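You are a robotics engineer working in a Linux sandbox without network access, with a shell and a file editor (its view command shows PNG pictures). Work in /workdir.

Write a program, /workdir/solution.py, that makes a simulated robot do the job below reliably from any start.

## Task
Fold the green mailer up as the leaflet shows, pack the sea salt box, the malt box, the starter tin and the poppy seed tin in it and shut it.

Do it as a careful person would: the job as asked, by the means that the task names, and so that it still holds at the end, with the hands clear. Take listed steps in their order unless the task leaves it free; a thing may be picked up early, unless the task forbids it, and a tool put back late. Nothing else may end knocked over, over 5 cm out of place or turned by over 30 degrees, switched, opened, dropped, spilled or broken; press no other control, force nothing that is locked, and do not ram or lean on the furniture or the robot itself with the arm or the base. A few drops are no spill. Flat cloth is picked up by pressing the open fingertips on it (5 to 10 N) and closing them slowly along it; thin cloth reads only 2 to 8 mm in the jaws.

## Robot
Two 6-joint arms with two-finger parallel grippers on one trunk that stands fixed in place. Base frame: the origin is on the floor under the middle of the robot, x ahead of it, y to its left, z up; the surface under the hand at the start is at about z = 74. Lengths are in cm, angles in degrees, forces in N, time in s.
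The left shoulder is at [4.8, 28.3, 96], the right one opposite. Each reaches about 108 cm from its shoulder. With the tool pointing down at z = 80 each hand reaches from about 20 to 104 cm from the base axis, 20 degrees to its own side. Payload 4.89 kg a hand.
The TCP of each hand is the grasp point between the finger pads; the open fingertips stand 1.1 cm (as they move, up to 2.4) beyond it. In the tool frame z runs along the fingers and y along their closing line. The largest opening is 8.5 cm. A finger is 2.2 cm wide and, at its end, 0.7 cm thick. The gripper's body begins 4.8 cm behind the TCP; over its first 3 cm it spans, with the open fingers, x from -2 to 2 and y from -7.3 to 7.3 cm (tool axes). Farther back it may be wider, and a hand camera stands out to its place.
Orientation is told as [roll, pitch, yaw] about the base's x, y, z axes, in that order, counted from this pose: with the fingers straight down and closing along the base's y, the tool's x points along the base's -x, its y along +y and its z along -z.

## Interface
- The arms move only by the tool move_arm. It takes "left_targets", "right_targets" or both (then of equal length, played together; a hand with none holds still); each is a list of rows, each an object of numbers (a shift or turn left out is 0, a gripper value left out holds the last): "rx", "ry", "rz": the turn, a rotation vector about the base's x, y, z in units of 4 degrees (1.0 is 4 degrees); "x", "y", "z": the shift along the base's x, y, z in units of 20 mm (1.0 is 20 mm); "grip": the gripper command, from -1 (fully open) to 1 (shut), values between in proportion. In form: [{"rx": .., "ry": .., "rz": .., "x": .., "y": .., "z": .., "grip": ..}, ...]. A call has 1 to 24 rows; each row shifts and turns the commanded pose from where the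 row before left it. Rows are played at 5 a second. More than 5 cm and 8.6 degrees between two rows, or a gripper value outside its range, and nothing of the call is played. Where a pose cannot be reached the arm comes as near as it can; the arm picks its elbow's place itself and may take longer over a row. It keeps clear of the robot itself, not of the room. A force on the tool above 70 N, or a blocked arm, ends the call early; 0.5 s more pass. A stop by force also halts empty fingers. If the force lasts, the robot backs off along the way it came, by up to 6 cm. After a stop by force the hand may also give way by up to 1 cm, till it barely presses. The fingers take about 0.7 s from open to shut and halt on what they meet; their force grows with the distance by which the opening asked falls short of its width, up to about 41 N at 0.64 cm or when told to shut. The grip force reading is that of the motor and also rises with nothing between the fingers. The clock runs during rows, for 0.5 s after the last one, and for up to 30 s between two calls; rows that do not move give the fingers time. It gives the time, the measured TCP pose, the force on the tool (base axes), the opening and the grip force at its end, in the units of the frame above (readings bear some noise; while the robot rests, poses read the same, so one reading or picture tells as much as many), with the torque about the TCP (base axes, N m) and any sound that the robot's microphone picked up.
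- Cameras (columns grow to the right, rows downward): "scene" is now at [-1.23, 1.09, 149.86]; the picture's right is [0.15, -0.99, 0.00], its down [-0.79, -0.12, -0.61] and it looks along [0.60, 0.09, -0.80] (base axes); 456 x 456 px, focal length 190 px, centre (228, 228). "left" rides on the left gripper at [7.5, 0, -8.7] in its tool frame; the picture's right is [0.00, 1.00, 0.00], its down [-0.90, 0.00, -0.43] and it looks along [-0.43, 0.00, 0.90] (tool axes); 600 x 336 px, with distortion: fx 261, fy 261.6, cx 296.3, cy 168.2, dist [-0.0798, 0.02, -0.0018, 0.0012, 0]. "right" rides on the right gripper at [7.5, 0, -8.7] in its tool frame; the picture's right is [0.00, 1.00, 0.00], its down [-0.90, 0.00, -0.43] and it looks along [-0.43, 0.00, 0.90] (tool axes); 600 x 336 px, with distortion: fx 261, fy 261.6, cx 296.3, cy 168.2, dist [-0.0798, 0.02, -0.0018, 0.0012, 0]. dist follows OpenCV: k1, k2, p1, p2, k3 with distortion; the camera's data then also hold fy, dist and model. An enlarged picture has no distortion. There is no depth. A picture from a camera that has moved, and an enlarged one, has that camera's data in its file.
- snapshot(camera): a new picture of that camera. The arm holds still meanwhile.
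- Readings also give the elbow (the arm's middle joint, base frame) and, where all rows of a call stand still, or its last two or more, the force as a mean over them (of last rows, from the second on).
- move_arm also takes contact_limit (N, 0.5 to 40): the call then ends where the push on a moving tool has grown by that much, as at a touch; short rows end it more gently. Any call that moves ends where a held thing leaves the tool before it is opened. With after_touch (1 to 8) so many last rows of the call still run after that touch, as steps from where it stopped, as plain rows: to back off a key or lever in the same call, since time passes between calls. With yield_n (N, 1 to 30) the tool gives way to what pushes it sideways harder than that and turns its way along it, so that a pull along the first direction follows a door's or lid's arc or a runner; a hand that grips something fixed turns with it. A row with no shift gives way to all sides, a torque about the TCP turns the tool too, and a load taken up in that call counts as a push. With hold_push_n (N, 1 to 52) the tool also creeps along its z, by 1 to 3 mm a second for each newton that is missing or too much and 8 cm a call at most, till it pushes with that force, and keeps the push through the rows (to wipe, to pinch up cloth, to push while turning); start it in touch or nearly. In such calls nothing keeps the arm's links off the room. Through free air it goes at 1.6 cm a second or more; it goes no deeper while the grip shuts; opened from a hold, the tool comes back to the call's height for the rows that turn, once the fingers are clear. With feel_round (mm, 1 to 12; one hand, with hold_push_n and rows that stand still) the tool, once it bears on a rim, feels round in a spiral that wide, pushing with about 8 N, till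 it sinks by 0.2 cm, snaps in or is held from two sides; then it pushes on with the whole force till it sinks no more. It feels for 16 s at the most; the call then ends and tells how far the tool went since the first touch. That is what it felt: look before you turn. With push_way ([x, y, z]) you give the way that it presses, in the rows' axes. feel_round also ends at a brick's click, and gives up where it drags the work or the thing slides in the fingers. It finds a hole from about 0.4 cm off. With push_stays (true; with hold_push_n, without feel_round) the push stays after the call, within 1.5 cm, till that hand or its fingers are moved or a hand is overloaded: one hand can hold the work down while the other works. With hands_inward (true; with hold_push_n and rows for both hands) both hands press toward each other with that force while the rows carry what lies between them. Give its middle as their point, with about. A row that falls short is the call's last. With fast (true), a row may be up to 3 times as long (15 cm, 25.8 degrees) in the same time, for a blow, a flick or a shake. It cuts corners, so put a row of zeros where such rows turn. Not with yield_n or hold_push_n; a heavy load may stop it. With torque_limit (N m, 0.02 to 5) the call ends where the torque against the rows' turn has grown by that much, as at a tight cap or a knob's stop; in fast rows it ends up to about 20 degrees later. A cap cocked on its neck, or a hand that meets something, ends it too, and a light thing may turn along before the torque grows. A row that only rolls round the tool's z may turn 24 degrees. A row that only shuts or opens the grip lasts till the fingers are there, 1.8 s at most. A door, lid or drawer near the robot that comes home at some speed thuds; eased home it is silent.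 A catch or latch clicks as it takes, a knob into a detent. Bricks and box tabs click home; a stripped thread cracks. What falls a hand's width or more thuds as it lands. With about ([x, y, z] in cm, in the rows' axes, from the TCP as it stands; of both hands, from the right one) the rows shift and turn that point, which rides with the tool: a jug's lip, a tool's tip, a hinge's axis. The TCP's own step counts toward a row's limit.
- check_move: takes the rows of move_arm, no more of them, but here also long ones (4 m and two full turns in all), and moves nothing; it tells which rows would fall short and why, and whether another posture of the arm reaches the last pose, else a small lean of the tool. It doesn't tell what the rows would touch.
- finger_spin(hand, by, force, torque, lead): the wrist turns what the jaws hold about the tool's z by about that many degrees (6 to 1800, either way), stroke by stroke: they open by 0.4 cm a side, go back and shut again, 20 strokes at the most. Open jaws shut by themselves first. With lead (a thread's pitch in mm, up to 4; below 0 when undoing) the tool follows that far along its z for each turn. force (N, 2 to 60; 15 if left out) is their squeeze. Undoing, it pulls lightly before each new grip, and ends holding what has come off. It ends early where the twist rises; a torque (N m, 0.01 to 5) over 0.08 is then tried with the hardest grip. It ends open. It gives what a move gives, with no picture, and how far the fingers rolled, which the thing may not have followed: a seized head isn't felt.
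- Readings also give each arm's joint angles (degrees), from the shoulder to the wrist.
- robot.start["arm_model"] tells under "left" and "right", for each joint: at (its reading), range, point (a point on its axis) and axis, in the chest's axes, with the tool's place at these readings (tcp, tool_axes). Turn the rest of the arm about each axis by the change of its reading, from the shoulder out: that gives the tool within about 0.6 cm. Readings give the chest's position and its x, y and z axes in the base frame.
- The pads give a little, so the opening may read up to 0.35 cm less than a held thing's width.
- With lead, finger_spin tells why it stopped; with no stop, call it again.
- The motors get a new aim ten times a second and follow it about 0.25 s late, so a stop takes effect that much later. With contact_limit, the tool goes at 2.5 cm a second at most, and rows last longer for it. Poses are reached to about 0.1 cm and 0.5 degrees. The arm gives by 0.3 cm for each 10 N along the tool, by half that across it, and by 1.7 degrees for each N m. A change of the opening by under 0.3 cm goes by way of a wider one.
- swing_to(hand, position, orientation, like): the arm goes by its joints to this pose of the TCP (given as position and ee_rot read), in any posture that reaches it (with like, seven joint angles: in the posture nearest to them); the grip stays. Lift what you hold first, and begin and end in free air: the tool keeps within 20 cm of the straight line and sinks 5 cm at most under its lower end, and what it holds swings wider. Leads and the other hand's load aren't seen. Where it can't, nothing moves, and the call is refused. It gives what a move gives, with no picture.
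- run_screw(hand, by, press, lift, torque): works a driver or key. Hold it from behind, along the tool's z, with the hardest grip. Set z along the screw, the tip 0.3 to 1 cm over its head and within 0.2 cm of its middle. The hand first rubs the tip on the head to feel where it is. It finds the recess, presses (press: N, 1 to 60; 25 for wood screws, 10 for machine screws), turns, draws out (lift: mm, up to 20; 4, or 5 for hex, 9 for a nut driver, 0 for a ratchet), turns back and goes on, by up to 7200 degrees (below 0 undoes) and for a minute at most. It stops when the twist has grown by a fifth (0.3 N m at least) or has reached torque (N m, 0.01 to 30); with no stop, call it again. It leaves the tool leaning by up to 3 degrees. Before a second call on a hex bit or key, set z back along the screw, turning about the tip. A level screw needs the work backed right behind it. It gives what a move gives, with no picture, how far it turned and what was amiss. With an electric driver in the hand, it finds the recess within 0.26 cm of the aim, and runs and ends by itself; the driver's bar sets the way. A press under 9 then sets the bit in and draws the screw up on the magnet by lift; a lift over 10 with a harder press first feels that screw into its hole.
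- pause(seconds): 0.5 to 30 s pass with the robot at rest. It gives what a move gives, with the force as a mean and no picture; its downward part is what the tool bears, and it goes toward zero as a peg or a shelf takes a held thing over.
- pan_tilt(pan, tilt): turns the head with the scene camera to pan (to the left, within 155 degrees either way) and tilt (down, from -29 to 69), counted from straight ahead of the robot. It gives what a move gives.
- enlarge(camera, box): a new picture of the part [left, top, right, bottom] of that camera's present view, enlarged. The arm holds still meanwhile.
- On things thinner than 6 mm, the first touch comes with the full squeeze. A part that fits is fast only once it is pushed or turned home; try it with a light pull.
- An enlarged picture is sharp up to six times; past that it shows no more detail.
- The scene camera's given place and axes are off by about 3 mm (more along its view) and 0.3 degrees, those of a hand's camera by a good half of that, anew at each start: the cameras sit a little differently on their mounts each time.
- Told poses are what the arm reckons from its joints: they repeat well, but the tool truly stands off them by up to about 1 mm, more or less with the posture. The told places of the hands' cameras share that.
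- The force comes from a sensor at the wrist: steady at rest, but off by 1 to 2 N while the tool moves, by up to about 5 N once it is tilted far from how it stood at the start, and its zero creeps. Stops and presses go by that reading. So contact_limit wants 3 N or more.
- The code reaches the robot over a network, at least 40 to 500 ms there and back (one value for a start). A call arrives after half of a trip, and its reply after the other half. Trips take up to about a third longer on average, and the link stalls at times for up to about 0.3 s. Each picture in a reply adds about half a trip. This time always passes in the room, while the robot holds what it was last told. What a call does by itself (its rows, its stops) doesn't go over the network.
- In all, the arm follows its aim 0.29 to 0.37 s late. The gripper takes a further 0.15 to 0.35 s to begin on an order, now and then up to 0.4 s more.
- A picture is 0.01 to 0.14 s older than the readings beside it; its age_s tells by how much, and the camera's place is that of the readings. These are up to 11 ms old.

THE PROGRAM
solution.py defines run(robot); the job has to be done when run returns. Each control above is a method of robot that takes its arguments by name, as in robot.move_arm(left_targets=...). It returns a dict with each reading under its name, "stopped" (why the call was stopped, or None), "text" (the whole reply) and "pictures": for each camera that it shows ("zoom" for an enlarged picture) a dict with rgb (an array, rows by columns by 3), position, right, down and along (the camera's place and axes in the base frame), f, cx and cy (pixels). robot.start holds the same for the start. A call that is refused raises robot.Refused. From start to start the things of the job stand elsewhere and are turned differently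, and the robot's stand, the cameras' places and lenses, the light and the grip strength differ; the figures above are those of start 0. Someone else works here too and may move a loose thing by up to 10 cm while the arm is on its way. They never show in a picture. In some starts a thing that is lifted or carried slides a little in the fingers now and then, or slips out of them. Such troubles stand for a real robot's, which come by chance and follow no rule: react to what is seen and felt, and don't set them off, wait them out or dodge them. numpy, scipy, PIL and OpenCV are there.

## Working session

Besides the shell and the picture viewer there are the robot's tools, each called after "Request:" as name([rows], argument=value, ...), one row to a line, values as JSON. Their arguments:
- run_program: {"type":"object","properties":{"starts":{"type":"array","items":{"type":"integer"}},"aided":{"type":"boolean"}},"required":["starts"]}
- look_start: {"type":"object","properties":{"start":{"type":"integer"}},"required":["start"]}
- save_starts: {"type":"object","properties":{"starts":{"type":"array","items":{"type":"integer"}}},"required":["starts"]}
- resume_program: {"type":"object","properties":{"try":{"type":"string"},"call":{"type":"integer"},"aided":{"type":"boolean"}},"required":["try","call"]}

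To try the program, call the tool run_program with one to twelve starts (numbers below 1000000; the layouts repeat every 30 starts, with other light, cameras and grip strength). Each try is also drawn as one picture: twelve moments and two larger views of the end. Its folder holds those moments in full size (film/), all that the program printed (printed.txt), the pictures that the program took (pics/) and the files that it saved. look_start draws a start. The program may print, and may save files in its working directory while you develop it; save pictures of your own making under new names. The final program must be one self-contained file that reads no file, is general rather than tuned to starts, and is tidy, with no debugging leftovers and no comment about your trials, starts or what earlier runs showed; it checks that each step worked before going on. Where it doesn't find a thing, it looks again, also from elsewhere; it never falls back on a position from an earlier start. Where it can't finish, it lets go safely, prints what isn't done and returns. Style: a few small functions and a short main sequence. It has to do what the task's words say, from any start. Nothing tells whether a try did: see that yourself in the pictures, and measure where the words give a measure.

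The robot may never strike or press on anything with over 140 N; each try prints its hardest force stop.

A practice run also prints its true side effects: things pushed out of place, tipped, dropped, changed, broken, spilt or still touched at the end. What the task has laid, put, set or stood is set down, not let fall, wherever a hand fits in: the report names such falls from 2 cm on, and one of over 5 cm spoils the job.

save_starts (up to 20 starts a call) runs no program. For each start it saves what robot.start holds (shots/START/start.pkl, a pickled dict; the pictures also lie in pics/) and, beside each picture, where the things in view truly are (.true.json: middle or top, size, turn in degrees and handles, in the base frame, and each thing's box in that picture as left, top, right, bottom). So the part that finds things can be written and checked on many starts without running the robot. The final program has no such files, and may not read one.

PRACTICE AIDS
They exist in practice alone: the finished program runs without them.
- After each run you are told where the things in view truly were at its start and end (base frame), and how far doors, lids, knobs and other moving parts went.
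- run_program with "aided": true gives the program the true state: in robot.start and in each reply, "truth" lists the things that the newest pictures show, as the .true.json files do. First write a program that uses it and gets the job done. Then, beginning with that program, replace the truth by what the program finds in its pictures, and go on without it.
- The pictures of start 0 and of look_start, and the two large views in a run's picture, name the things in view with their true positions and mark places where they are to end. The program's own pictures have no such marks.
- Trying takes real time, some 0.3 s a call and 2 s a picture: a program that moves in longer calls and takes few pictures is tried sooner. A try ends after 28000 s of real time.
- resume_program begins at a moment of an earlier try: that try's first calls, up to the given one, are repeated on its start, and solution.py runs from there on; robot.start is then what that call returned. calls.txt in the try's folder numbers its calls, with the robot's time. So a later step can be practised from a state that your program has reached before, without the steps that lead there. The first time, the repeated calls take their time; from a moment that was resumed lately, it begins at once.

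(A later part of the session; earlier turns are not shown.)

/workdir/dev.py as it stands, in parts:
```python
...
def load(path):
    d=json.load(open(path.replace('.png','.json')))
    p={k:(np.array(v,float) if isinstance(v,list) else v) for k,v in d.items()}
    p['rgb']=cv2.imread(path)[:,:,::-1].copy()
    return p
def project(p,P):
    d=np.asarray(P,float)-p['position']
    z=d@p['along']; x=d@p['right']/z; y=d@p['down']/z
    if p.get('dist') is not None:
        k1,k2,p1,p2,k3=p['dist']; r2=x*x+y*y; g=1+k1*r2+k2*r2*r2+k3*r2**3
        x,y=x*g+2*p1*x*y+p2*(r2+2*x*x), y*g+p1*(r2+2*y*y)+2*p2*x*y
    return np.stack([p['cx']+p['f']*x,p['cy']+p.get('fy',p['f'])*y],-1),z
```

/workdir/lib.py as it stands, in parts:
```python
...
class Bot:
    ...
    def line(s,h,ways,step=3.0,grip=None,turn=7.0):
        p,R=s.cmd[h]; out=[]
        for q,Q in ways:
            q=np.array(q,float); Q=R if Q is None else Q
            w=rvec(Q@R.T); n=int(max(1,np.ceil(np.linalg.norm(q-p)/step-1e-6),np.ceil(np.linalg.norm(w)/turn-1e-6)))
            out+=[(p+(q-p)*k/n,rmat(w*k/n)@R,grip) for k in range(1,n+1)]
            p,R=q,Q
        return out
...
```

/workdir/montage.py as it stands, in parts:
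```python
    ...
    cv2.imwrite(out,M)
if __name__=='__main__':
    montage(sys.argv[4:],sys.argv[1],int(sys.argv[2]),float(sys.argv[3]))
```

Request:
run_program(starts=[13,0], aided=true)

```text
start 13: the program ran to its end; ended at 54 s after 35 calls; force stops 0; side effects: none; picture: runs/016_start13/film.png
truly, at the start (base frame, cm): green mailer middle [73.3, -0.8, 74.1], turned -92.0 degrees; sea salt box middle [98.5, 17.3, 74.9], turned -87.0 degrees; green mailer inside top [73.7, -0.8, 74.3], turned -92.0 degrees; malt box middle [95.3, -21.2, 74.9], turned -102.0 degrees; starter tin middle [73.9, 34.3, 74.9], turned 20.0 degrees; poppy seed tin middle [79.3, -27.0, 74.9], turned -51.0 degrees; green mailer right inner wall middle [72.7, -19.9, 74.1], turned to 0.0 degrees (shut 90.0, open 0.0); green mailer right wall top middle [72.8, -16.6, 74.1], turned to 0.0 degrees (shut 90.0, open 0.0); green mailer right front ear middle [64.6, -11.9, 74.1], turned to -0.0 degrees (shut 90.0, open 0.0); green mailer right outer wall middle [72.9, -13.2, 74.1], turned to -0.0 degrees (shut 90.0, open 0.0); green mailer right back ear middle [81.2, -12.5, 74.1], turned to 0.0 degrees (shut 90.0, open 0.0); green mailer left front ear middle [65.3, 10.8, 74.1], turned to -0.0 degrees (shut 90.0, open 0.0); green mailer front wall middle [64.8, -0.6, 74.1], turned to 0.0 degrees (shut 90.0, open 0.0); green mailer left wall top middle [73.7, 14.9, 74.1], turned to 0.0 degrees (shut 90.0, open 0.0); green mailer left inner wall middle [73.8, 18.3, 74.1], turned to 0.0 degrees (shut 90.0, open 0.0); green mailer left outer wall middle [73.6, 11.6, 74.1], turned to -0.0 degrees (shut 90.0, open 0.0)
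truly, at the end (base frame, cm): green mailer middle [70.5, 0.7, 74.2], turned -92.0 degrees; sea salt box middle [98.5, 17.3, 74.9], turned -87.0 degrees; green mailer inside top [70.9, 0.7, 74.3], turned -92.0 degrees; malt box middle [95.3, -21.2, 74.9], turned -102.0 degrees; poppy seed tin middle [79.3, -27.0, 74.9], turned -51.0 degrees; green mailer front wall middle [62.0, 1.0, 74.2], turned to 0.8 degrees (shut 90.0, open 0.0); green mailer back wall middle [78.9, 0.3, 74.2], turned to 0.0 degrees (shut 90.0, open 0.0); green mailer left outer wall middle [70.9, 13.1, 74.2], turned to 0.0 degrees (shut 90.0, open 0.0); green mailer left front ear middle [62.6, 12.3, 74.2], turned to 0.7 degrees (shut 90.0, open 0.0); green mailer left back ear middle [79.2, 11.7, 74.2], turned to 0.7 degrees (shut 90.0, open 0.0); green mailer left wall top middle [71.1, 16.4, 74.2], turned to -0.1 degrees (shut 90.0, open 0.0); green mailer right outer wall middle [70.0, -11.7, 74.2], turned to 0.6 degrees (shut 90.0, open 0.0); green mailer right front ear middle [61.7, -10.4, 74.2], turned to 0.8 degrees (shut 90.0, open 0.0); green mailer right back ear middle [78.3, -11.0, 74.2], turned to 0.8 degrees (shut 90.0, open 0.0); green mailer left inner wall middle [71.2, 19.8, 74.2], turned to -0.0 degrees (shut 90.0, open 0.0); green mailer lid middle [87.2, 0.0, 74.2], turned to -0.1 degrees (shut 90.0, open 0.0)
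truly, parts that move: green mailer right inner wall turns from 90 (shut) to 0 (open) degrees: 0 at the start, 0 to 0 on the way, 0 at the end; green mailer right wall top turns from 90 (shut) to 0 (open) degrees: 0 at the start, 0 to 0.1 on the way, 0.1 at the end; green mailer right front ear turns from 90 (shut) to 0 (open) degrees: -0 at the start, -0 to 0.8 on the way, 0.8 at the end; green mailer right outer wall turns from 90 (shut) to 0 (open) degrees: -0 at the start, -0 to 0.7 on the way, 0.6 at the end; green mailer right back ear turns from 90 (shut) to 0 (open) degrees: 0 at the start, 0 to 0.8 on the way, 0.8 at the end; green mailer left front ear turns from 90 (shut) to 0 (open) degrees: -0 at the start, -0 to 0.7 on the way, 0.7 at the end; green mailer front wall turns from 90 (shut) to 0 (open) degrees: 0 at the start, 0 to 0.8 on the way, 0.8 at the end; green mailer left wall top turns from 90 (shut) to 0 (open) degrees: 0 at the start, -0.1 to 0 on the way, -0.1 at the end
start [73.3 -0.8 74. ] -92.0
pressed t=8.1 | l: err [0. 0. 0.] 0.0d F [-2.3  1.2  7.9] w 8.57
moved t=11.1 | l: err [0. 0. 0.] 0.0d F [3.1 0.1 7.3] w 8.57
   hand [-4.83 -0.01 -0.01]
   (-5, 0) 0 8 0.5 [69.4, -0.9, 74.1] -91.0
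pressed t=18.7 | l: err [0. 0. 0.] 0.0d F [-5.6  2.9 19.5] w 8.57
moved t=21.6 | l: err [0. 0. 0.] 0.0d F [-9.2  0.6 21.2] w 8.8
   hand [ 4.85 -0.15 -0.52]
   (5, 0) 0 20 0.5 [74.1, -1.1, 74.1] -92.0
pressed t=29.0 | l: err [0. 0. 0.] 0.0d F [-5.8  2.6 19.3] w 8.57
moved t=30.5 | l: err [0. 0. 0.] 0.0d F [ 6.  -0.5 13.6] w 8.8
   hand [-4.69 -0.1  -0.33]
   (-5, 0) 0 20 1.5 [70.3, -1.1, 74.2] -92.0
pressed t=38.8 | l: err [0. 0. 0.] 0.0d F [-5.7  3.  19.6] w 8.57
moved t=41.6 | l: err [0. 0. 0.] 0.0d F [ 1.1  2.  17.6] w 8.8
   hand [ 0.19 -0.03 -0.29]
   (0, 0) 20 20 0.5 [70.3, -1.1, 74.2] -91.0
pressed t=50.0 | l: err [0. 0. 0.] 0.0d F [-6.4  3.3 20.3] w 8.57
moved t=52.5 | l: err [0. 0. 0.] 0.0d F [-1.5 -7.1 18.2] w 8.68
   hand [ 0.15  3.61 -0.14]
   (0, 4) 0 20 0.5 [70.5, 0.7, 74.2] -92.0

start 0: the program ran to its end; ended at 55 s after 35 calls; force stops 0; side effects: none; picture: runs/016_start0/film.png
truly, at the start (base frame, cm): green mailer middle [77.4, -2.9, 74.1], turned -37.0 degrees; sea salt box middle [69.2, 24.1, 74.9], turned -160.0 degrees; green mailer inside top [77.6, -2.6, 74.3], turned -37.0 degrees; malt box middle [67.5, -29.8, 74.9], turned 172.0 degrees; starter tin middle [86.3, 27.5, 74.9], turned 69.0 degrees; poppy seed tin middle [83.0, -29.1, 74.9], turned 25.0 degrees; green mailer left inner wall middle [62.1, 8.6, 74.1], turned to 0.0 degrees (shut 90.0, open 0.0); green mailer left wall top middle [64.7, 6.6, 74.1], turned to -0.0 degrees (shut 90.0, open 0.0); green mailer left back ear middle [73.3, 10.6, 74.1], turned to 0.0 degrees (shut 90.0, open 0.0); green mailer left outer wall middle [67.5, 4.5, 74.1], turned to -0.0 degrees (shut 90.0, open 0.0); blue handle middle [70.9, 46.0, 77.0], turned 0.0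 degrees; green mailer left lid wing middle [79.1, 16.8, 74.1], turned to 0.0 degrees (shut 90.0, open 0.0); blue t-shirt middle [74.7, -63.5, 76.2], its own corners (two of the hem, then the upper outer ends) [[79.8, -61.2, 74.3], [74.3, -64.1, 74.2], [71.5, -57.3, 74.1], [79.1, -75.0, 74.1]], the middle of its top edge [70.2, -67.0, 74.2], 22% lying open; green mailer left front ear middle [63.3, -2.7, 74.1], turned to -0.0 degrees (shut 90.0, open 0.0); green mailer right front ear middle [81.5, -16.3, 74.1], turned to -0.0 degrees (shut 90.0, open 0.0); red handle middle [80.9, 45.0, 77.0], turned 0.0 degrees
truly, at the end (base frame, cm): green mailer middle [75.0, -0.9, 74.2], turned -37.0 degrees; green mailer inside top [75.2, -0.6, 74.3], turned -37.0 degrees; malt box middle [67.5, -29.8, 74.9], turned 172.0 degrees; poppy seed tin middle [83.0, -29.1, 74.9], turned 25.0 degrees; green mailer back wall middle [80.1, 5.8, 74.2], turned to 0.1 degrees (shut 90.0, open 0.0); green mailer front wall middle [69.9, -7.6, 74.2], turned to 0.6 degrees (shut 90.0, open 0.0); green mailer left outer wall middle [65.1, 6.6, 74.2], turned to 0.3 degrees (shut 90.0, open 0.0); green mailer left back ear middle [71.0, 12.6, 74.2], turned to 0.4 degrees (shut 90.0, open 0.0); green mailer left front ear middle [60.9, -0.6, 74.2], turned to 0.1 degrees (shut 90.0, open 0.0); green mailer right outer wall middle [84.8, -8.4, 74.2], turned to 0.6 degrees (shut 90.0, open 0.0); green mailer left wall top middle [62.4, 8.7, 74.2], turned to -0.0 degrees (shut 90.0, open 0.0); green mailer right back ear middle [89.1, -1.2, 74.2], turned to 0.6 degrees (shut 90.0, open 0.0); green mailer lid middle [85.2, 12.4, 74.2], turned to -0.1 degrees (shut 90.0, open 0.0); green mailer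 right front ear middle [78.9, -14.4, 74.2], turned to 0.6 degrees (shut 90.0, open 0.0); green mailer left inner wall middle [59.8, 10.7, 74.2], turned to -0.0 degrees (shut 90.0, open 0.0); green mailer right wall top middle [87.5, -10.5, 74.2], turned to -0.0 degrees (shut 90.0, open 0.0)
truly, parts that move: green mailer left inner wall turns from 90 (shut) to 0 (open) degrees: 0 at the start, 0 to 0 on the way, -0 at the end; green mailer left wall top turns from 90 (shut) to 0 (open) degrees: -0 at the start, -0 to -0 on the way, -0 at the end; green mailer left back ear turns from 90 (shut) to 0 (open) degrees: 0 at the start, 0 to 0.4 on the way, 0.4 at the end; green mailer left outer wall turns from 90 (shut) to 0 (open) degrees: -0 at the start, -0 to 0.3 on the way, 0.3 at the end; green mailer left lid wing turns from 90 (shut) to 0 (open) degrees: 0 at the start, 0 to 0 on the way, 0 at the end; green mailer left front ear turns from 90 (shut) to 0 (open) degrees: -0 at the start, -0 to 0.1 on the way, 0.1 at the end; green mailer right front ear turns from 90 (shut) to 0 (open) degrees: -0 at the start, -0 to 0.6 on the way, 0.6 at the end; green mailer front wall turns from 90 (shut) to 0 (open) degrees: 0 at the start, 0 to 0.6 on the way, 0.6 at the end
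start [77.4 -2.9 74. ] -37.0
pressed t=8.4 | l: err [0. 0. 0.] 0.0d F [-2.2  1.1  7.9] w 8.54
moved t=11.3 | l: err [0. 0. 0.] 0.0d F [ 3.6 -0.1  7.5] w 8.62
   hand [-4.81 -0.01 -0.07]
   (-5, 0) 0 8 0.5 [73.6, -3.1, 74.1] -37.0
pressed t=19.3 | l: err [0. 0. 0.] 0.0d F [-4.1  0.9 18.8] w 8.54
moved t=22.3 | l: err [0. 0. 0.] 0.0d F [-7.2 -0.7 19.5] w 8.81
   hand [ 4.9  -0.13 -0.58]
   (5, 0) 0 20 0.5 [78.3, -3.1, 74.1] -37.0
pressed t=29.7 | l: err [0. 0. 0.] 0.0d F [-5.3  1.2 20. ] w 8.54
moved t=31.3 | l: err [0. 0. 0.] 0.0d F [ 6.6 -0.1 14.2] w 8.81
   hand [-4.69 -0.04 -0.41]
   (-5, 0) 0 20 1.5 [74.7, -3.1, 74.1] -37.0
pressed t=39.4 | l: err [0. 0. 0.] 0.0d F [-5.4  3.6 19.4] w 8.54
moved t=42.3 | l: err [0. 0. 0.] 0.0d F [ 1.2  1.5 18.3] w 8.81
   hand [ 0.16  0.   -0.27]
   (0, 0) 20 20 0.5 [74.7, -3.1, 74.1] -37.0
pressed t=51.0 | l: err [0. 0. 0.] 0.0d F [-5.2  3.1 19.5] w 8.54
moved t=53.4 | l: err [0. 0. 0.] 0.0d F [-0.2 -7.8 18.7] w 8.7
   hand [ 0.12  3.69 -0.16]
   (0, 4) 0 20 0.5 [75.0, -0.9, 74.2] -37.0
```

```bash
cd /workdir
cat dev.py; ls runs/016_start13/pics; cat > rect.py <<'EOF'
import sys,numpy as np,cv2
from dev import *
def rect(p,x0=50,x1=115,y0=-50,y1=50,s=10,z=74):
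    X,Y=np.meshgrid(np.arange(x1,x0,-1/s),np.arange(y1,y0,-1/s),indexing='ij')
    uv=project(p,np.stack([X,Y,0*X+z],-1).reshape(-1,3)).reshape(*X.shape,2).astype(np.float32)
    im=cv2.remap(p['rgb'],uv[...,0],uv[...,1],cv2.INTER_CUBIC)
    for x in range(x0,x1,5): cv2.line(im,(0,int((x1-x)*s)),(12,int((x1-x)*s)),(255,0,0)); cv2.putText(im,str(x),(14,int((x1-x)*s)+4),0,0.35,(255,0,0))
    for y in range(y0,y1,10): cv2.line(im,(int((y1-y)*s),0),(int((y1-y)*s),12),(255,0,0)); cv2.putText(im,str(y),(int((y1-y)*s)-8,24),0,0.35,(255,0,0))
    return im
if __name__=='__main__':
    ims=[rect(load(f),45,120,-70,70,3.5) for f in sys.argv[2:]]
    while len(ims)%2: ims.append(ims[0]*0)
    cv2.imwrite(sys.argv[1],np.vstack([np.hstack(ims[i:i+2]) for i in range(0,len(ims),2)])[...,::-1])
EOF
ls shots/13/pics; python rect.py v/r.png shots/{13,3,8,10,21,24,27,5}/pics/*scene.png
```

```text
import json, cv2, numpy as np, glob
def load(path):
    d=json.load(open(path.replace('.png','.json')))
    p={k:(np.array(v,float) if isinstance(v,list) else v) for k,v in d.items()}
    p['rgb']=cv2.imread(path)[:,:,::-1].copy()
    return p
def project(p,P):
    d=np.asarray(P,float)-p['position']
    z=d@p['along']; x=d@p['right']/z; y=d@p['down']/z
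    if p.get('dist') is not None:
        k1,k2,p1,p2,k3=p['dist']; r2=x*x+y*y; g=1+k1*r2+k2*r2*r2+k3*r2**3
        x,y=x*g+2*p1*x*y+p2*(r2+2*x*x), y*g+p1*(r2+2*y*y)+2*p2*x*y
    return np.stack([p['cx']+p['f']*x,p['cy']+p.get('fy',p['f'])*y],-1),z
000_left.json
000_left.png
000_right.json
000_right.png
000_scene.json
000_scene.png
009_left.json
009_left.png
017_left.json
017_left.png
026_left.json
026_left.png
035_left.json
035_left.png
044_left.json
044_left.png
000_left.json
000_left.png
000_left.true.json
000_right.json
000_right.png
000_right.true.json
000_scene.json
000_scene.png
000_scene.true.jsonTraceback (most recent call last):
  File "/workdir/rect.py", line 11, in <module>
    ims=[rect(load(f),45,120,-70,70,3.5) for f in sys.argv[2:]]
         ~~~~^^^^^^^^^^^^^^^^^^^^^^^^^^^
  File "/workdir/rect.py", line 5, in rect
    uv=project(p,np.stack([X,Y,0*X+z],-1).reshape(-1,3)).reshape(*X.shape,2).astype(np.float32)
       ^^^^^^^^^^^^^^^^^^^^^^^^^^^^^^^^^^^^^^^^^^^^^^^^^^^^^^^^^
AttributeError: 'tuple' object has no attribute 'reshape'
```

View /workdir/v/r.png

```text
The path /workdir/v/r.png does not exist. Please provide a valid path.
```

```bash
cd /workdir && sed -i 's/reshape(-1,3)).reshape/reshape(-1,3))[0].reshape/' rect.py && python rect.py v/r.png shots/{13,3,8,10,21,24,27,5}/pics/*scene.png
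```

```text
(no output)
```

View /workdir/v/r.png

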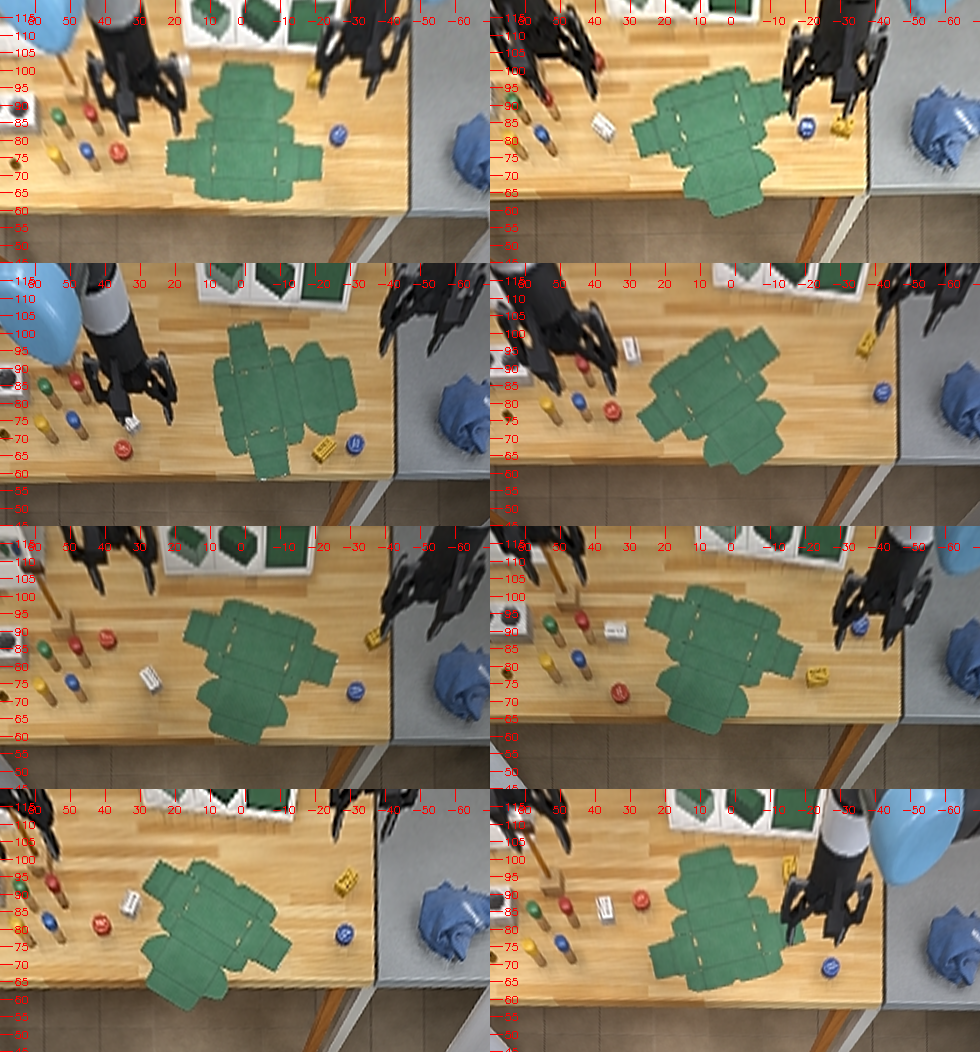

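```bash
cd /workdir && python - <<'EOF'
from rect import *
a=rect(load('runs/016_start13/pics/044_left.png'),52,80,-25,25,16)
b=rect(load('shots/13/pics/000_left.png'),52,80,0,50,16)
cv2.imwrite('v/r.png',np.vstack([a,b])[...,::-1])
EOF
```

```text
(no output)
```

View /workdir/v/r.png

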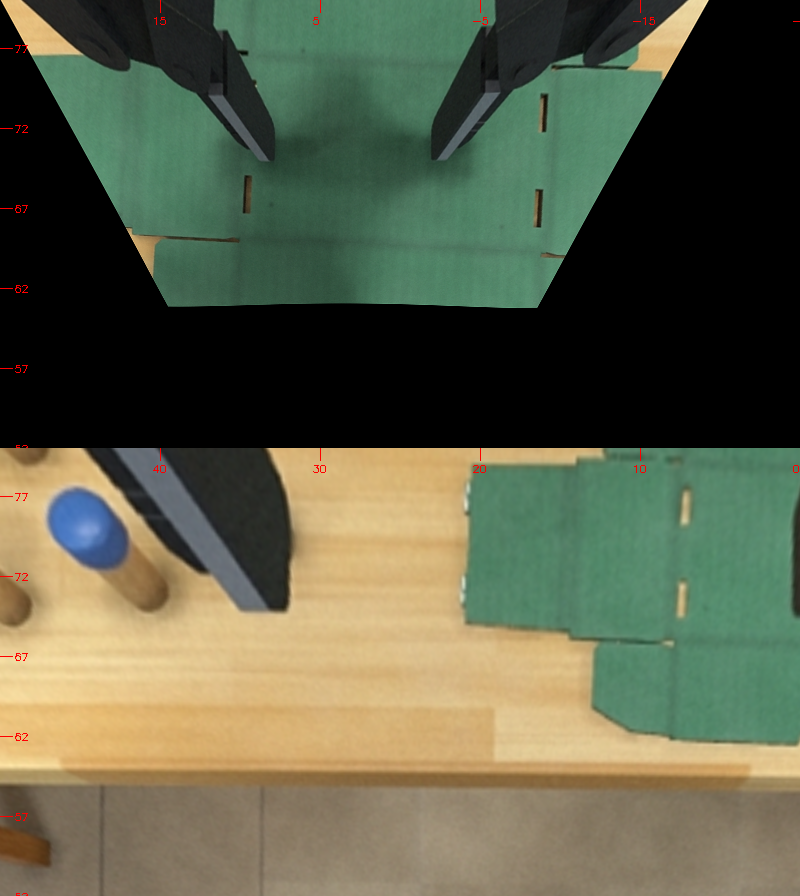

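```bash
cd /workdir && cat > yl.py <<'EOF'
import numpy as np, cv2
from scipy.spatial.transform import Rotation as Rot
R0=np.diag([-1.,1,-1])
HANDS=('left','right')
TABLE=74.0
def rot(axis,deg):
    a=np.array({'x':(1,0,0),'y':(0,1,0),'z':(0,0,1)}[axis] if isinstance(axis,str) else axis,float)
    return Rot.from_rotvec(a/np.linalg.norm(a)*np.radians(deg)).as_matrix()
def rvec(R): return np.degrees(Rot.from_matrix(R).as_rotvec())
def rmat(v): return Rot.from_rotvec(np.radians(v)).as_matrix()
def wrap(a): return (a+180)%360-180
def cs(deg): return np.cos(np.radians(deg)),np.sin(np.radians(deg))
def vec(*a): return np.array(a,float)
def tool(cam=-90,lu=0,lv=0):
    """camera side toward azimuth cam; hand leaning lu degrees toward +u and lv toward +v"""
    R=rot('z',cam+180)@R0
    return rmat((-lv,lu,0))@R
def reach(w):
    s=-0.105+w/11.4
    return 2.39+5.7*(np.sqrt(1-s*s)-0.9945)
def against(q,n,R,gap=0.15):
    n=np.array(n,float)
    return np.array(q,float)+n*(gap+1.1*abs(R[:,0]@n)+0.7*abs(R[:,1]@n))
class Bot:
    def __init__(s,robot):
        s.r=robot; s.last=robot.start; s.cmd={}; s.w={h:min(8.5,max(0,round(robot.start[h+'_width'],1))) for h in HANDS}
        s.things={}; s.o=vec(0,0,TABLE); s.M=rot('z',-90); s.sync()
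    def pose(s,h): return np.array(s.last[h+'_position'],float), Rot.from_euler('xyz',s.last[h+'_ee_rot'],degrees=True).as_matrix()@R0
    def sync(s,hs=HANDS):
        for h in hs: s.cmd[h]=s.pose(h)
    def force(s,h): return s.M.T@np.array(s.last[h+'_wrist_force'])
    def tip(s,h,cmd=True):
        p,R=s.cmd[h] if cmd else s.pose(h)
        return s.M.T@(p+R[:,2]*reach(s.w[h])-s.o)
    def ori(s,h): return s.M.T@s.cmd[h][1]
    def path(s,h,ways,step):
        p,R,w=s.tip(h),s.ori(h),s.w[h]; out=[]
        for way in ways:
            q,Q,x=(list(way)+[None,None])[:3] if isinstance(way,list) else (way,None,None)
            q=p if q is None else np.array(q,float); Q=R if Q is None else Q; x=w if x is None else x
            t=rvec(Q@R.T); n=int(max(1,np.ceil(max(np.linalg.norm(q-p)/step,np.linalg.norm(t)/min(8,4*step+2),abs(x-w)/2.5)-1e-6)))
            out+=[(p+(q-p)*k/n,rmat(t*k/n)@R,w+(x-w)*k/n) for k in range(1,n+1)]
            p,R,w=q,Q,x
        return out
    def move(s,step=3.5,left=None,right=None,**kw):
        paths={h:s.path(h,w,step) for h,w in (('left',left),('right',right)) if w}
        n=max(map(len,paths.values()))
        for i in range(0,n,24):
            args={}
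            for h,P in paths.items():
                rows=args[h+'_targets']=[]
                for k in range(i,min(n,i+24)):
                    q,Q,w=P[min(k,len(P)-1)]; Q=s.M@Q; q=s.o+s.M@q-Q[:,2]*reach(w); p,R=s.cmd[h]
                    row=dict(zip(('x','y','z','rx','ry','rz'),map(float,[*(q-p)/2,*rvec(Q@R.T)/4])))
                    if abs(w-s.w[h])>1e-6: row['grip']=float(np.clip(1-w/4.25,-1,1))
                    rows.append(row); s.cmd[h]=(q,Q); s.w[h]=w
            s.last=s.r.move_arm(**args,**kw)
            if s.last['stopped']: s.sync(); break
            if 'hold_push_n' in kw: s.sync(paths)
        return s.last['stopped']
    def go(s,h,ways,step=3.5,**kw): return s.move(step,**{h:ways},**kw)
    def press(s,h,n):
        s.go(h,[s.tip(h)-(0,0,1.5)],0.3,contact_limit=4)
        s.go(h,[[None]]*5,hold_push_n=n,push_way=[0,0,-1],push_stays=True)
    def back(s,h,d): return s.tip(h)-s.ori(h)[:,2]*d
    # development aids
    def st(s,tag,hs=HANDS):
        o=[f"{tag} t={s.last['clock']}"]
        f=lambda a,n:' '.join(f'{x:.{n}f}' for x in a)
        for h in hs:
            e=s.tip(h,False)-s.tip(h)
            o.append(f"{h[0]}: [{f(s.tip(h,False),2)}] F[{f(s.force(h),1)}] w{s.last[h+'_width']:.1f}"+(f" ERR[{f(e,2)}]" if np.linalg.norm(e)>0.4 else ''))
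        if s.last['stopped'] and 'as much as was asked' not in s.last['stopped']: o.append('STOP '+str(s.last['stopped'])[:250])
        for l in s.last['text'].split('\n'):
            if 'sound' in l or 'heard' in l or 'click' in l: o.append(l)
        print(' | '.join(o))
    def look(s,tag,cams=('scene',),frame=False):
        seen={}
        for c in cams:
            if c=='scene':
                if not hasattr(s,'sc'): s.sc=(s.r.start.get('pictures') or {}).get('scene') or s.r.snapshot(camera='scene')['pictures']['scene']
                P=s.sc
                d=(s.o+s.M@[0,2,5] if s.things else vec(78,0,76))-P['position']; z=d@P['along']; x=P['cx']+P['f']*(d@P['right'])/z; y=P['cy']+P['f']*(d@P['down'])/z; w=P['f']*24/z
                r=s.r.enlarge(camera='scene',box=[int(x-w),int(y-w),int(x+w),int(y+w)])
            else: r=s.r.snapshot(camera=c)
            seen.update({t['name'].replace('green mailer ',''):t for t in r.get('truth',[])})
        s.things.update(seen)
        ab=lambda n:''.join(w[0] for w in n.split()).upper() if n not in('lid',) else 'LID'
        m=s.things['green mailer']
        print(f"  LOOK {tag}: {m['centre'] if frame else np.round(s.M.T@(np.array(m['centre'])-s.o),1)} yaw {m['yaw']} tilt {m['tilt']} ",' '.join(f"{ab(n)}={t['now']:.0f}" for n,t in sorted(seen.items()) if 'now' in t and abs(t['now'])>1.5))
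        if frame: s.M=rot('z',m['yaw']); s.o=vec(*m['centre'][:2],TABLE)
EOF
cat > f1.py <<'EOF'
def slide(b,shift,turn,pts):
    R=tool()
    b.move(left=[[(*pts[0],6),R,0],(*pts[0],1)],right=[[(*pts[1],6),R,0],(*pts[1],1)])
    b.move(0.3,left=[(*pts[0],0.25)],right=[(*pts[1],0.25)])
    b.move(left=[[None]]*3,right=[[None]]*3,hold_push_n=6,push_way=[0,0,-1]); b.st('pressed')
    T=rot('z',turn)
    b.move(0.7,**{h:[[T@b.tip(h)+shift,T@R]] for h in HANDS},hold_push_n=6,push_way=[0,0,-1]); b.st('slid')
    b.move(**{h:[b.tip(h)+(0,0,8)] for h in HANDS})
def to_edge(b):
    for i in range(4):
        b.look('place',frame=True)
        d=b.M.T@(vec(60.1+7,0,TABLE)-b.o); turn=wrap(-90-np.degrees(np.arctan2(b.M[1,0],b.M[0,0])))
        if abs(d[1])<0.3 and abs(turn)<1.5: return
        slide(b,d,turn,[(-19,1),(19,1)])
def back_wall(b):
    RW=tool(-90,50,0)
    b.move(left=[[(-3,-11.2,6),tool(-90,-10,0),0],(-3,-11.2,1)],right=[[(19,18,8),tool(0,58,0),0]])
    for z in (0,-0.3,-0.6):
        b.go('left',[against((-3,-11.2,z),(0,0,1),b.ori('left'),0)],0.3); b.st('saw'); b.look(f'saw{z}',('right',))
    R=b.ori('right')
    b.go('right',[against((17,17.5,0),(0,0,1),R,0.4),against((10.5,17.5,0),(0,0,1),R,0.4)],2); b.st('under'); b.look('under')
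    b.go('left',[(-3,-11.2,1),(-3,-11,5),[(-2,0,5),tool(-90,-20,-25)],(-2,0,1.7)],2)
    b.press('left',14); b.st('hold'); b.look('held')
    def pt(a,r=12.3,u=10.5):
        c,s=cs(a); return against((u,5.4+r*c,0.15+r*s),(0,s,-c),R)
    for a0,a1 in ((20,40),(50,70),(80,110)):
        b.go('right',[pt(a) for a in range(a0,a1+1,5)],2); b.st(f'up{a1}'); b.look(a1)
    b.go('right',[pt(a) for a in range(105,39,-5)],2); b.look('rel')
def run(robot):
    b=Bot(robot)
    to_edge(b); back_wall(b)
EOF
cat > mk.sh <<'EOF'
#!/bin/sh
cat "$@" > solution.py
EOF
./mk.sh yl.py f1.py
```

```text
(no output)
```

Request:
run_program(starts=[13], aided=true)

```text
start 13: the program ran to its end; ended at 69 s after 45 calls; force stops 0; side effects: kit box is still touched; picture: runs/017_start13/film.png
truly, at the start (base frame, cm): green mailer middle [73.3, -0.8, 74.1], turned -92.0 degrees; sea salt box middle [98.5, 17.3, 74.9], turned -87.0 degrees; green mailer inside top [73.7, -0.8, 74.3], turned -92.0 degrees; malt box middle [95.3, -21.2, 74.9], turned -102.0 degrees; starter tin middle [73.9, 34.3, 74.9], turned 20.0 degrees; poppy seed tin middle [79.3, -27.0, 74.9], turned -51.0 degrees; green mailer right inner wall middle [72.7, -19.9, 74.1], turned to 0.0 degrees (shut 90.0, open 0.0); green mailer right wall top middle [72.8, -16.6, 74.1], turned to 0.0 degrees (shut 90.0, open 0.0); green mailer right front ear middle [64.6, -11.9, 74.1], turned to -0.0 degrees (shut 90.0, open 0.0); green mailer right outer wall middle [72.9, -13.2, 74.1], turned to -0.0 degrees (shut 90.0, open 0.0); green mailer right back ear middle [81.2, -12.5, 74.1], turned to 0.0 degrees (shut 90.0, open 0.0); green mailer left front ear middle [65.3, 10.8, 74.1],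 turned to -0.0 degrees (shut 90.0, open 0.0); green mailer front wall middle [64.8, -0.6, 74.1], turned to 0.0 degrees (shut 90.0, open 0.0); green mailer left wall top middle [73.7, 14.9, 74.1], turned to 0.0 degrees (shut 90.0, open 0.0); green mailer left inner wall middle [73.8, 18.3, 74.1], turned to 0.0 degrees (shut 90.0, open 0.0); green mailer left outer wall middle [73.6, 11.6, 74.1], turned to -0.0 degrees (shut 90.0, open 0.0)
truly, at the end (base frame, cm): green mailer middle [67.3, 0.3, 74.1], turned -89.0 degrees; sea salt box middle [98.5, 17.3, 74.9], turned -87.0 degrees; green mailer inside top [67.7, 0.3, 74.3], turned -89.0 degrees; malt box middle [95.3, -21.2, 74.9], turned -102.0 degrees; starter tin middle [73.9, 34.3, 74.9], turned 20.0 degrees; poppy seed tin middle [79.3, -27.0, 74.9], turned -51.0 degrees; green mailer right lid wing middle [80.8, -9.7, 82.4], turned to 20.0 degrees (shut 90.0, open 0.0); green mailer front wall middle [58.9, 0.1, 74.2], turned to 1.3 degrees (shut 90.0, open 0.0); green mailer back wall middle [75.0, 0.5, 76.2], turned to 42.0 degrees (shut 90.0, open 0.0); green mailer left outer wall middle [67.0, 12.7, 74.2], turned to 0.6 degrees (shut 90.0, open 0.0); green mailer right back ear middle [75.1, -10.9, 76.1], turned to 0.0 degrees (shut 90.0, open 0.0); green mailer left front ear middle [58.7, 11.5, 74.3], turned to 1.4 degrees (shut 90.0, open 0.0); green mailer left back ear middle [74.6, 11.8, 76.1], turned to 0.0 degrees (shut 90.0, open 0.0); green mailer lid middle [81.1, 0.6, 81.8], turned to 0.9 degrees (shut 90.0, open 0.0); green mailer left wall top middle [66.9, 16.1, 74.2], turned to 0.0 degrees (shut 90.0, open 0.0); green mailer tuck flap middle [86.9, 0.8, 87.2], turned to -0.0 degrees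 (shut 90.0, open 0.0)
truly, parts that move: green mailer right inner wall turns from 90 (shut) to 0 (open) degrees: 0 at the start, 0 to 0.2 on the way, 0.1 at the end; green mailer right wall top turns from 90 (shut) to 0 (open) degrees: 0 at the start, -0.1 to 0 on the way, -0.1 at the end; green mailer right front ear turns from 90 (shut) to 0 (open) degrees: -0 at the start, -0 to -0 on the way, 0 at the end; green mailer right outer wall turns from 90 (shut) to 0 (open) degrees: -0 at the start, -0 to -0 on the way, 0 at the end; green mailer right back ear turns from 90 (shut) to 0 (open) degrees: 0 at the start, 0 to 0 on the way, 0 at the end; green mailer left front ear turns from 90 (shut) to 0 (open) degrees: -0 at the start, -0 to 1.5 on the way, 1.4 at the end; green mailer front wall turns from 90 (shut) to 0 (open) degrees: 0 at the start, -2.9 to 1.3 on the way, 1.3 at the end; green mailer left wall top turns from 90 (shut) to 0 (open) degrees: 0 at the start, -0.1 to 0 on the way, 0 at the end
  LOOK place: [73.3, -0.8, 74.1] yaw -92.0 tilt 0  
pressed t=7.3 | l: [-19.00 1.01 0.39] F[-0.2 -1.6 6.0] w0.0 | r: [19.00 0.96 0.28] F[0.6 -2.1 7.7] w0.0
slid t=10.2 | l: [-19.48 -5.75 0.39] F[1.5 3.2 6.6] w0.0 | r: [18.44 -4.48 0.27] F[-0.5 1.3 5.3] w0.0
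  LOOK place: [69.6, -0.3, 74.2] yaw -91.0 tilt 0  
pressed t=17.2 | l: [-19.04 0.86 0.39] F[-0.1 -1.5 4.4] w0.0 | r: [18.96 0.86 0.30] F[0.3 -2.5 6.1] w0.0
slid t=19.1 | l: [-19.31 -1.88 0.38] F[0.4 3.0 5.8] w0.0 | r: [18.71 -1.12 0.28] F[1.1 1.9 5.6] w0.0
  LOOK place: [68.1, -0.1, 74.2] yaw -91.0 tilt 0  
pressed t=26.5 | l: [-19.06 0.91 0.38] F[0.0 -0.2 5.1] w0.0 | r: [19.01 0.87 0.27] F[0.1 -2.1 6.1] w0.0
slid t=27.8 | l: [-19.17 -0.29 0.39] F[1.0 3.0 6.1] w0.0 | r: [18.88 0.33 0.28] F[-0.0 1.8 4.9] w0.0
  LOOK place: [67.6, -0.1, 74.2] yaw -90.0 tilt 0  
pressed t=34.5 | l: [-18.99 0.91 0.40] F[-0.4 0.7 6.2] w0.0 | r: [19.01 0.89 0.26] F[0.1 -2.1 5.8] w0.0
slid t=35.6 | l: [-19.08 0.47 0.38] F[0.4 2.8 5.8] w0.0 | r: [18.92 0.47 0.29] F[0.6 1.8 5.4] w0.0
saw t=42.5 | l: [-3.03 -11.33 -0.09] F[0.1 -1.4 2.7] w0.0 | r: [19.00 17.88 7.73] F[1.7 -1.4 -5.2] w0.0
  LOOK saw0: [-0.1 -0.5  1.4] yaw -90.0 tilt 9  FW=-3
saw t=44.0 | l: [-3.04 -11.27 -0.38] F[0.0 0.2 2.2] w0.0 | r: [19.00 17.88 7.72] F[1.9 -1.6 -5.9] w0.0
  LOOK saw-0.3: [-0.1 -0.7  2.2] yaw -90.0 tilt 15  FW=-3
saw t=45.7 | l: [-3.04 -11.28 -0.68] F[0.1 -0.1 2.6] w0.0 | r: [19.00 17.88 7.72] F[2.3 -1.6 -5.6] w0.0
  LOOK saw-0.6: [-0.1 -1.   3. ] yaw -90.0 tilt 22  FW=-3
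under t=48.7 | l: [-3.04 -11.32 -0.68] F[0.8 -0.9 2.1] w0.0 | r: [10.70 17.45 1.18] F[6.4 -3.2 2.6] w0.0
  LOOK under: [-0.1 -0.9  2.9] yaw -90.0 tilt 22  FW=-3
hold t=56.0 | l: [-2.05 -0.06 0.84] F[-0.7 0.2 13.3] w0.0 | r: [10.66 17.42 1.15] F[2.4 -1.0 -7.1] w0.0
  LOOK held: [-0.4 -0.3  0.1] yaw -89.0 tilt 0  BW=10 LID=4 RLW=14
up40 t=58.7 | l: [-2.06 -0.05 0.84] F[-0.5 1.2 13.0] w0.0 | r: [10.55 15.69 7.04] F[3.3 -0.8 -7.5] w0.0
  LOOK 40: [-0.4 -0.3  0.1] yaw -89.0 tilt 0  BW=28 LID=8 RLW=33
up70 t=61.2 | l: [-2.06 -0.05 0.84] F[-1.0 0.9 13.2] w0.0 | r: [10.58 10.69 11.41] F[3.1 -0.4 -7.6] w0.0
  LOOK 70: [-0.4 -0.3  0.1] yaw -89.0 tilt 0  BW=57 LID=8 RLW=38
up110 t=64.2 | l: [-2.06 -0.06 0.84] F[-1.0 0.9 13.4] w0.0 | r: [10.55 2.30 12.15] F[3.1 0.2 -5.9] w0.0
  LOOK 110: [-0.4 -0.3  0.1] yaw -89.0 tilt 0  BW=94 LID=7 RLW=41
  LOOK rel: [-0.4 -0.3  0.1] yaw -89.0 tilt 0  BW=42 RLW=20
```

View /workdir/runs/017_start13/film.png

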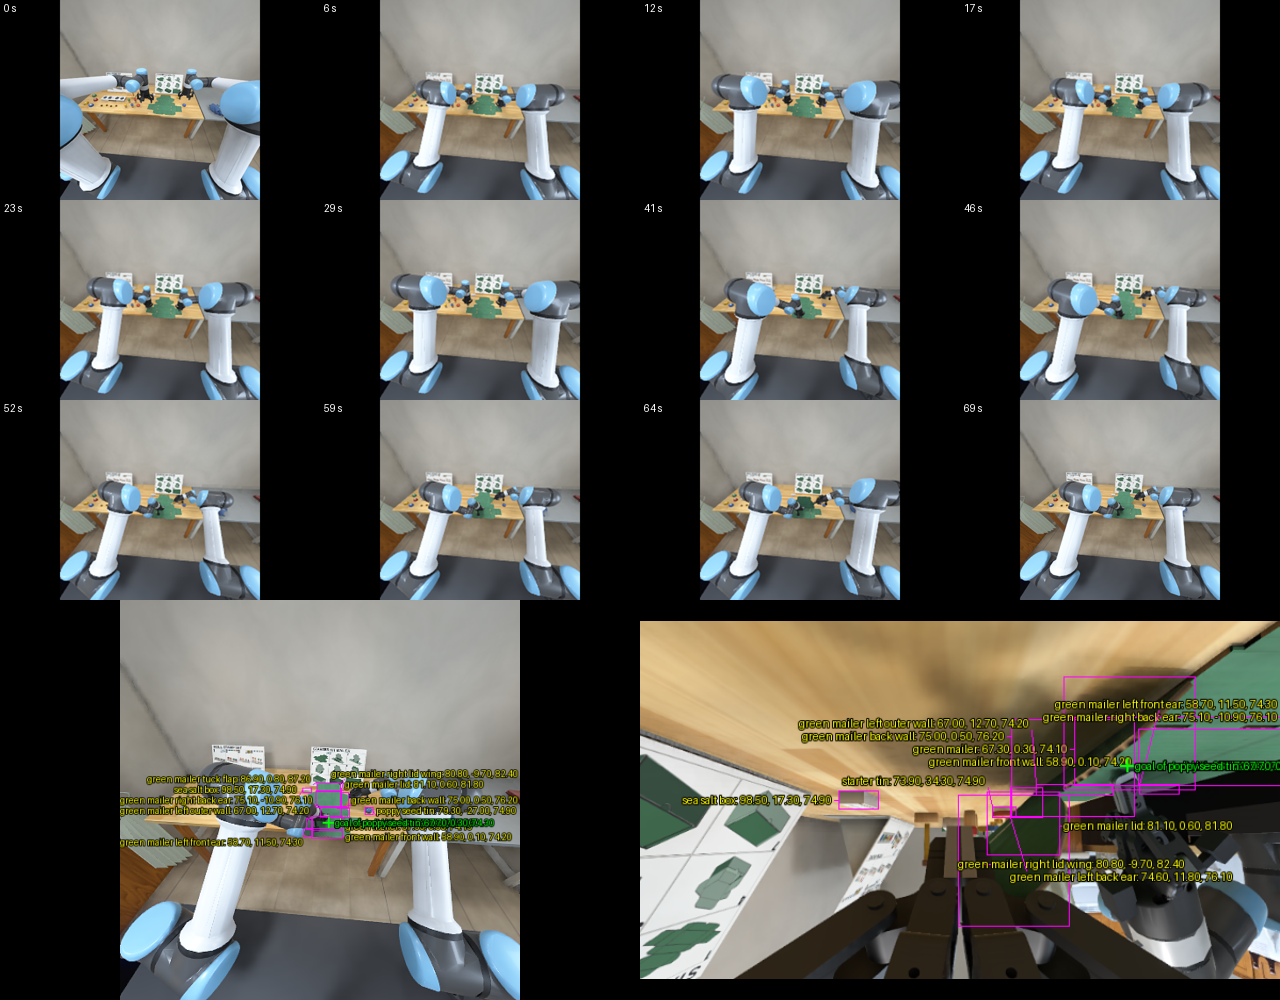

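```bash
cd /workdir && cat runs/017_start13/calls.txt | cut -c1-90 | tail -32; ls runs/017_start13/pics | grep png
```

```text
14 23.4 s move_arm
15 24.9 s move_arm
16 26.5 s move_arm
17 27.8 s move_arm
18 29.3 s move_arm
19 29.6 s enlarge
20 31.4 s move_arm
21 33.0 s move_arm
22 34.5 s move_arm
23 35.6 s move_arm
24 37.4 s move_arm
25 40.9 s move_arm
26 42.5 s move_arm
27 42.8 s snapshot
28 44.0 s move_arm
29 44.3 s snapshot
30 45.7 s move_arm
31 46.0 s snapshot
32 48.7 s move_arm
33 49.0 s enlarge
34 52.4 s move_arm
35 54.1 s move_arm
36 56.0 s move_arm
37 56.3 s enlarge
38 58.7 s move_arm
39 59.0 s enlarge
40 61.2 s move_arm
41 61.5 s enlarge
42 64.2 s move_arm
43 64.5 s enlarge
44 68.3 s move_arm
45 68.6 s enlarge
000_left.png
000_right.png
000_scene.png
001_zoom.png
009_zoom.png
016_zoom.png
024_zoom.png
034_right.png
036_right.png
038_right.png
041_zoom.png
046_zoom.png
049_zoom.png
051_zoom.png
054_zoom.png
056_zoom.png
```

```bash
cd /workdir && cat > f2.py <<'EOF'
def back_wall(b):
    R=tool(180,58,0)
    b.move(left=[[(-3,-11.2,6),tool(-90,-10,0),0],(-3,-11.2,1)],right=[[(19,18,8),R,0]])
    b.go('left',[against((-3,-11.2,-0.45),(0,0,1),b.ori('left'),0)],0.3); b.look('saw',('right',))
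    b.go('right',[against((17,17.5,0),(0,0,1),R,0.4),against((8.5,17.5,0),(0,0,1),R,0.4)],2); b.st('under')
    b.go('left',[(-3,-11.2,1),(-3,-11,5),[(-2,0,6),tool(-90,-20,-25)],(-2,0,2)],2)
    b.press('left',14); b.st('hold'); b.look('held')
    def pt(a,r=12.3):
        R=tool(180,np.interp(a,(20,90,160),(58,35,15)),np.interp(a,(10,60,110,160),(0,25,15,0)))
        c,s=cs(a); return [against((np.interp(a,(10,40,100),(8.5,6.5,5)),5.4+r*c,0.15+r*s),(0,s,-c),R),R]
    for a0,a1 in ((10,40),(50,70),(80,115)):
        b.go('right',[pt(a) for a in range(a0,a1+1,5)],2); b.st(f'up{a1}'); b.look(a1)
    b.go('right',[pt(a) for a in range(105,49,-5)],2); b.look('rel')
    b.go('left',[(-2,0,4),[(-17,0,4),tool(-90,-35,0)],(-17,0,1.7)]); b.press('left',20)
    b.go('right',[pt(a) for a in range(55,141,5)],2); b.st('140'); b.look(140)
    b.go('right',[pt(a) for a in range(144,165,5)],2); b.st('164'); b.look(164)
    b.go('right',[pt(a) for a in range(160,69,-10)],2); b.look('rel')
    b.move(right=[b.tip('right')+(16,0,4)],left=[(-17,0,6)])
def front_wall(b):
    R=tool(-90,10,-30)
    b.move(left=[[(-4,1.9,6),tool(-90,-30,-12)],(-4,1.9,1.9)],right=[(21,-5,12),[(4.5,-15,6),R],(4.5,-15,-2)])
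    b.press('left',20); b.st('hold')
    def pt(a,r=4.5):
        R=tool(-90,10,np.interp(a,(60,120),(-30,-10)))
        c,s=cs(a); return [vec(4.5,-5.4-r*c-0.15*s,0.15+r*s-0.15*c)+R[:,0]*1.1*np.interp(a,(100,160),(1,0))+(0,0,np.interp(a,(100,160),(0,0.3))),R]
    b.go('right',[pt(-20,5)]+[pt(a) for a in range(-10,91,10)],1.5); b.st('90'); b.look(90)
    b.go('right',[pt(a) for a in range(100,161,10)],1.5); b.st('160'); b.look(160)
    b.go('right',[pt(a) for a in range(150,59,-10)],1.5); b.look('rel')
    b.move(right=[b.tip('right')+(0,-2,10)],left=[b.back('left',12)]); b.look('free')
def run(robot):
    b=Bot(robot); b.look('start',frame=True)
    back_wall(b); b.look('mid',frame=True); front_wall(b)
EOF
./mk.sh yl.py f2.py
```

```text
(no output)
```

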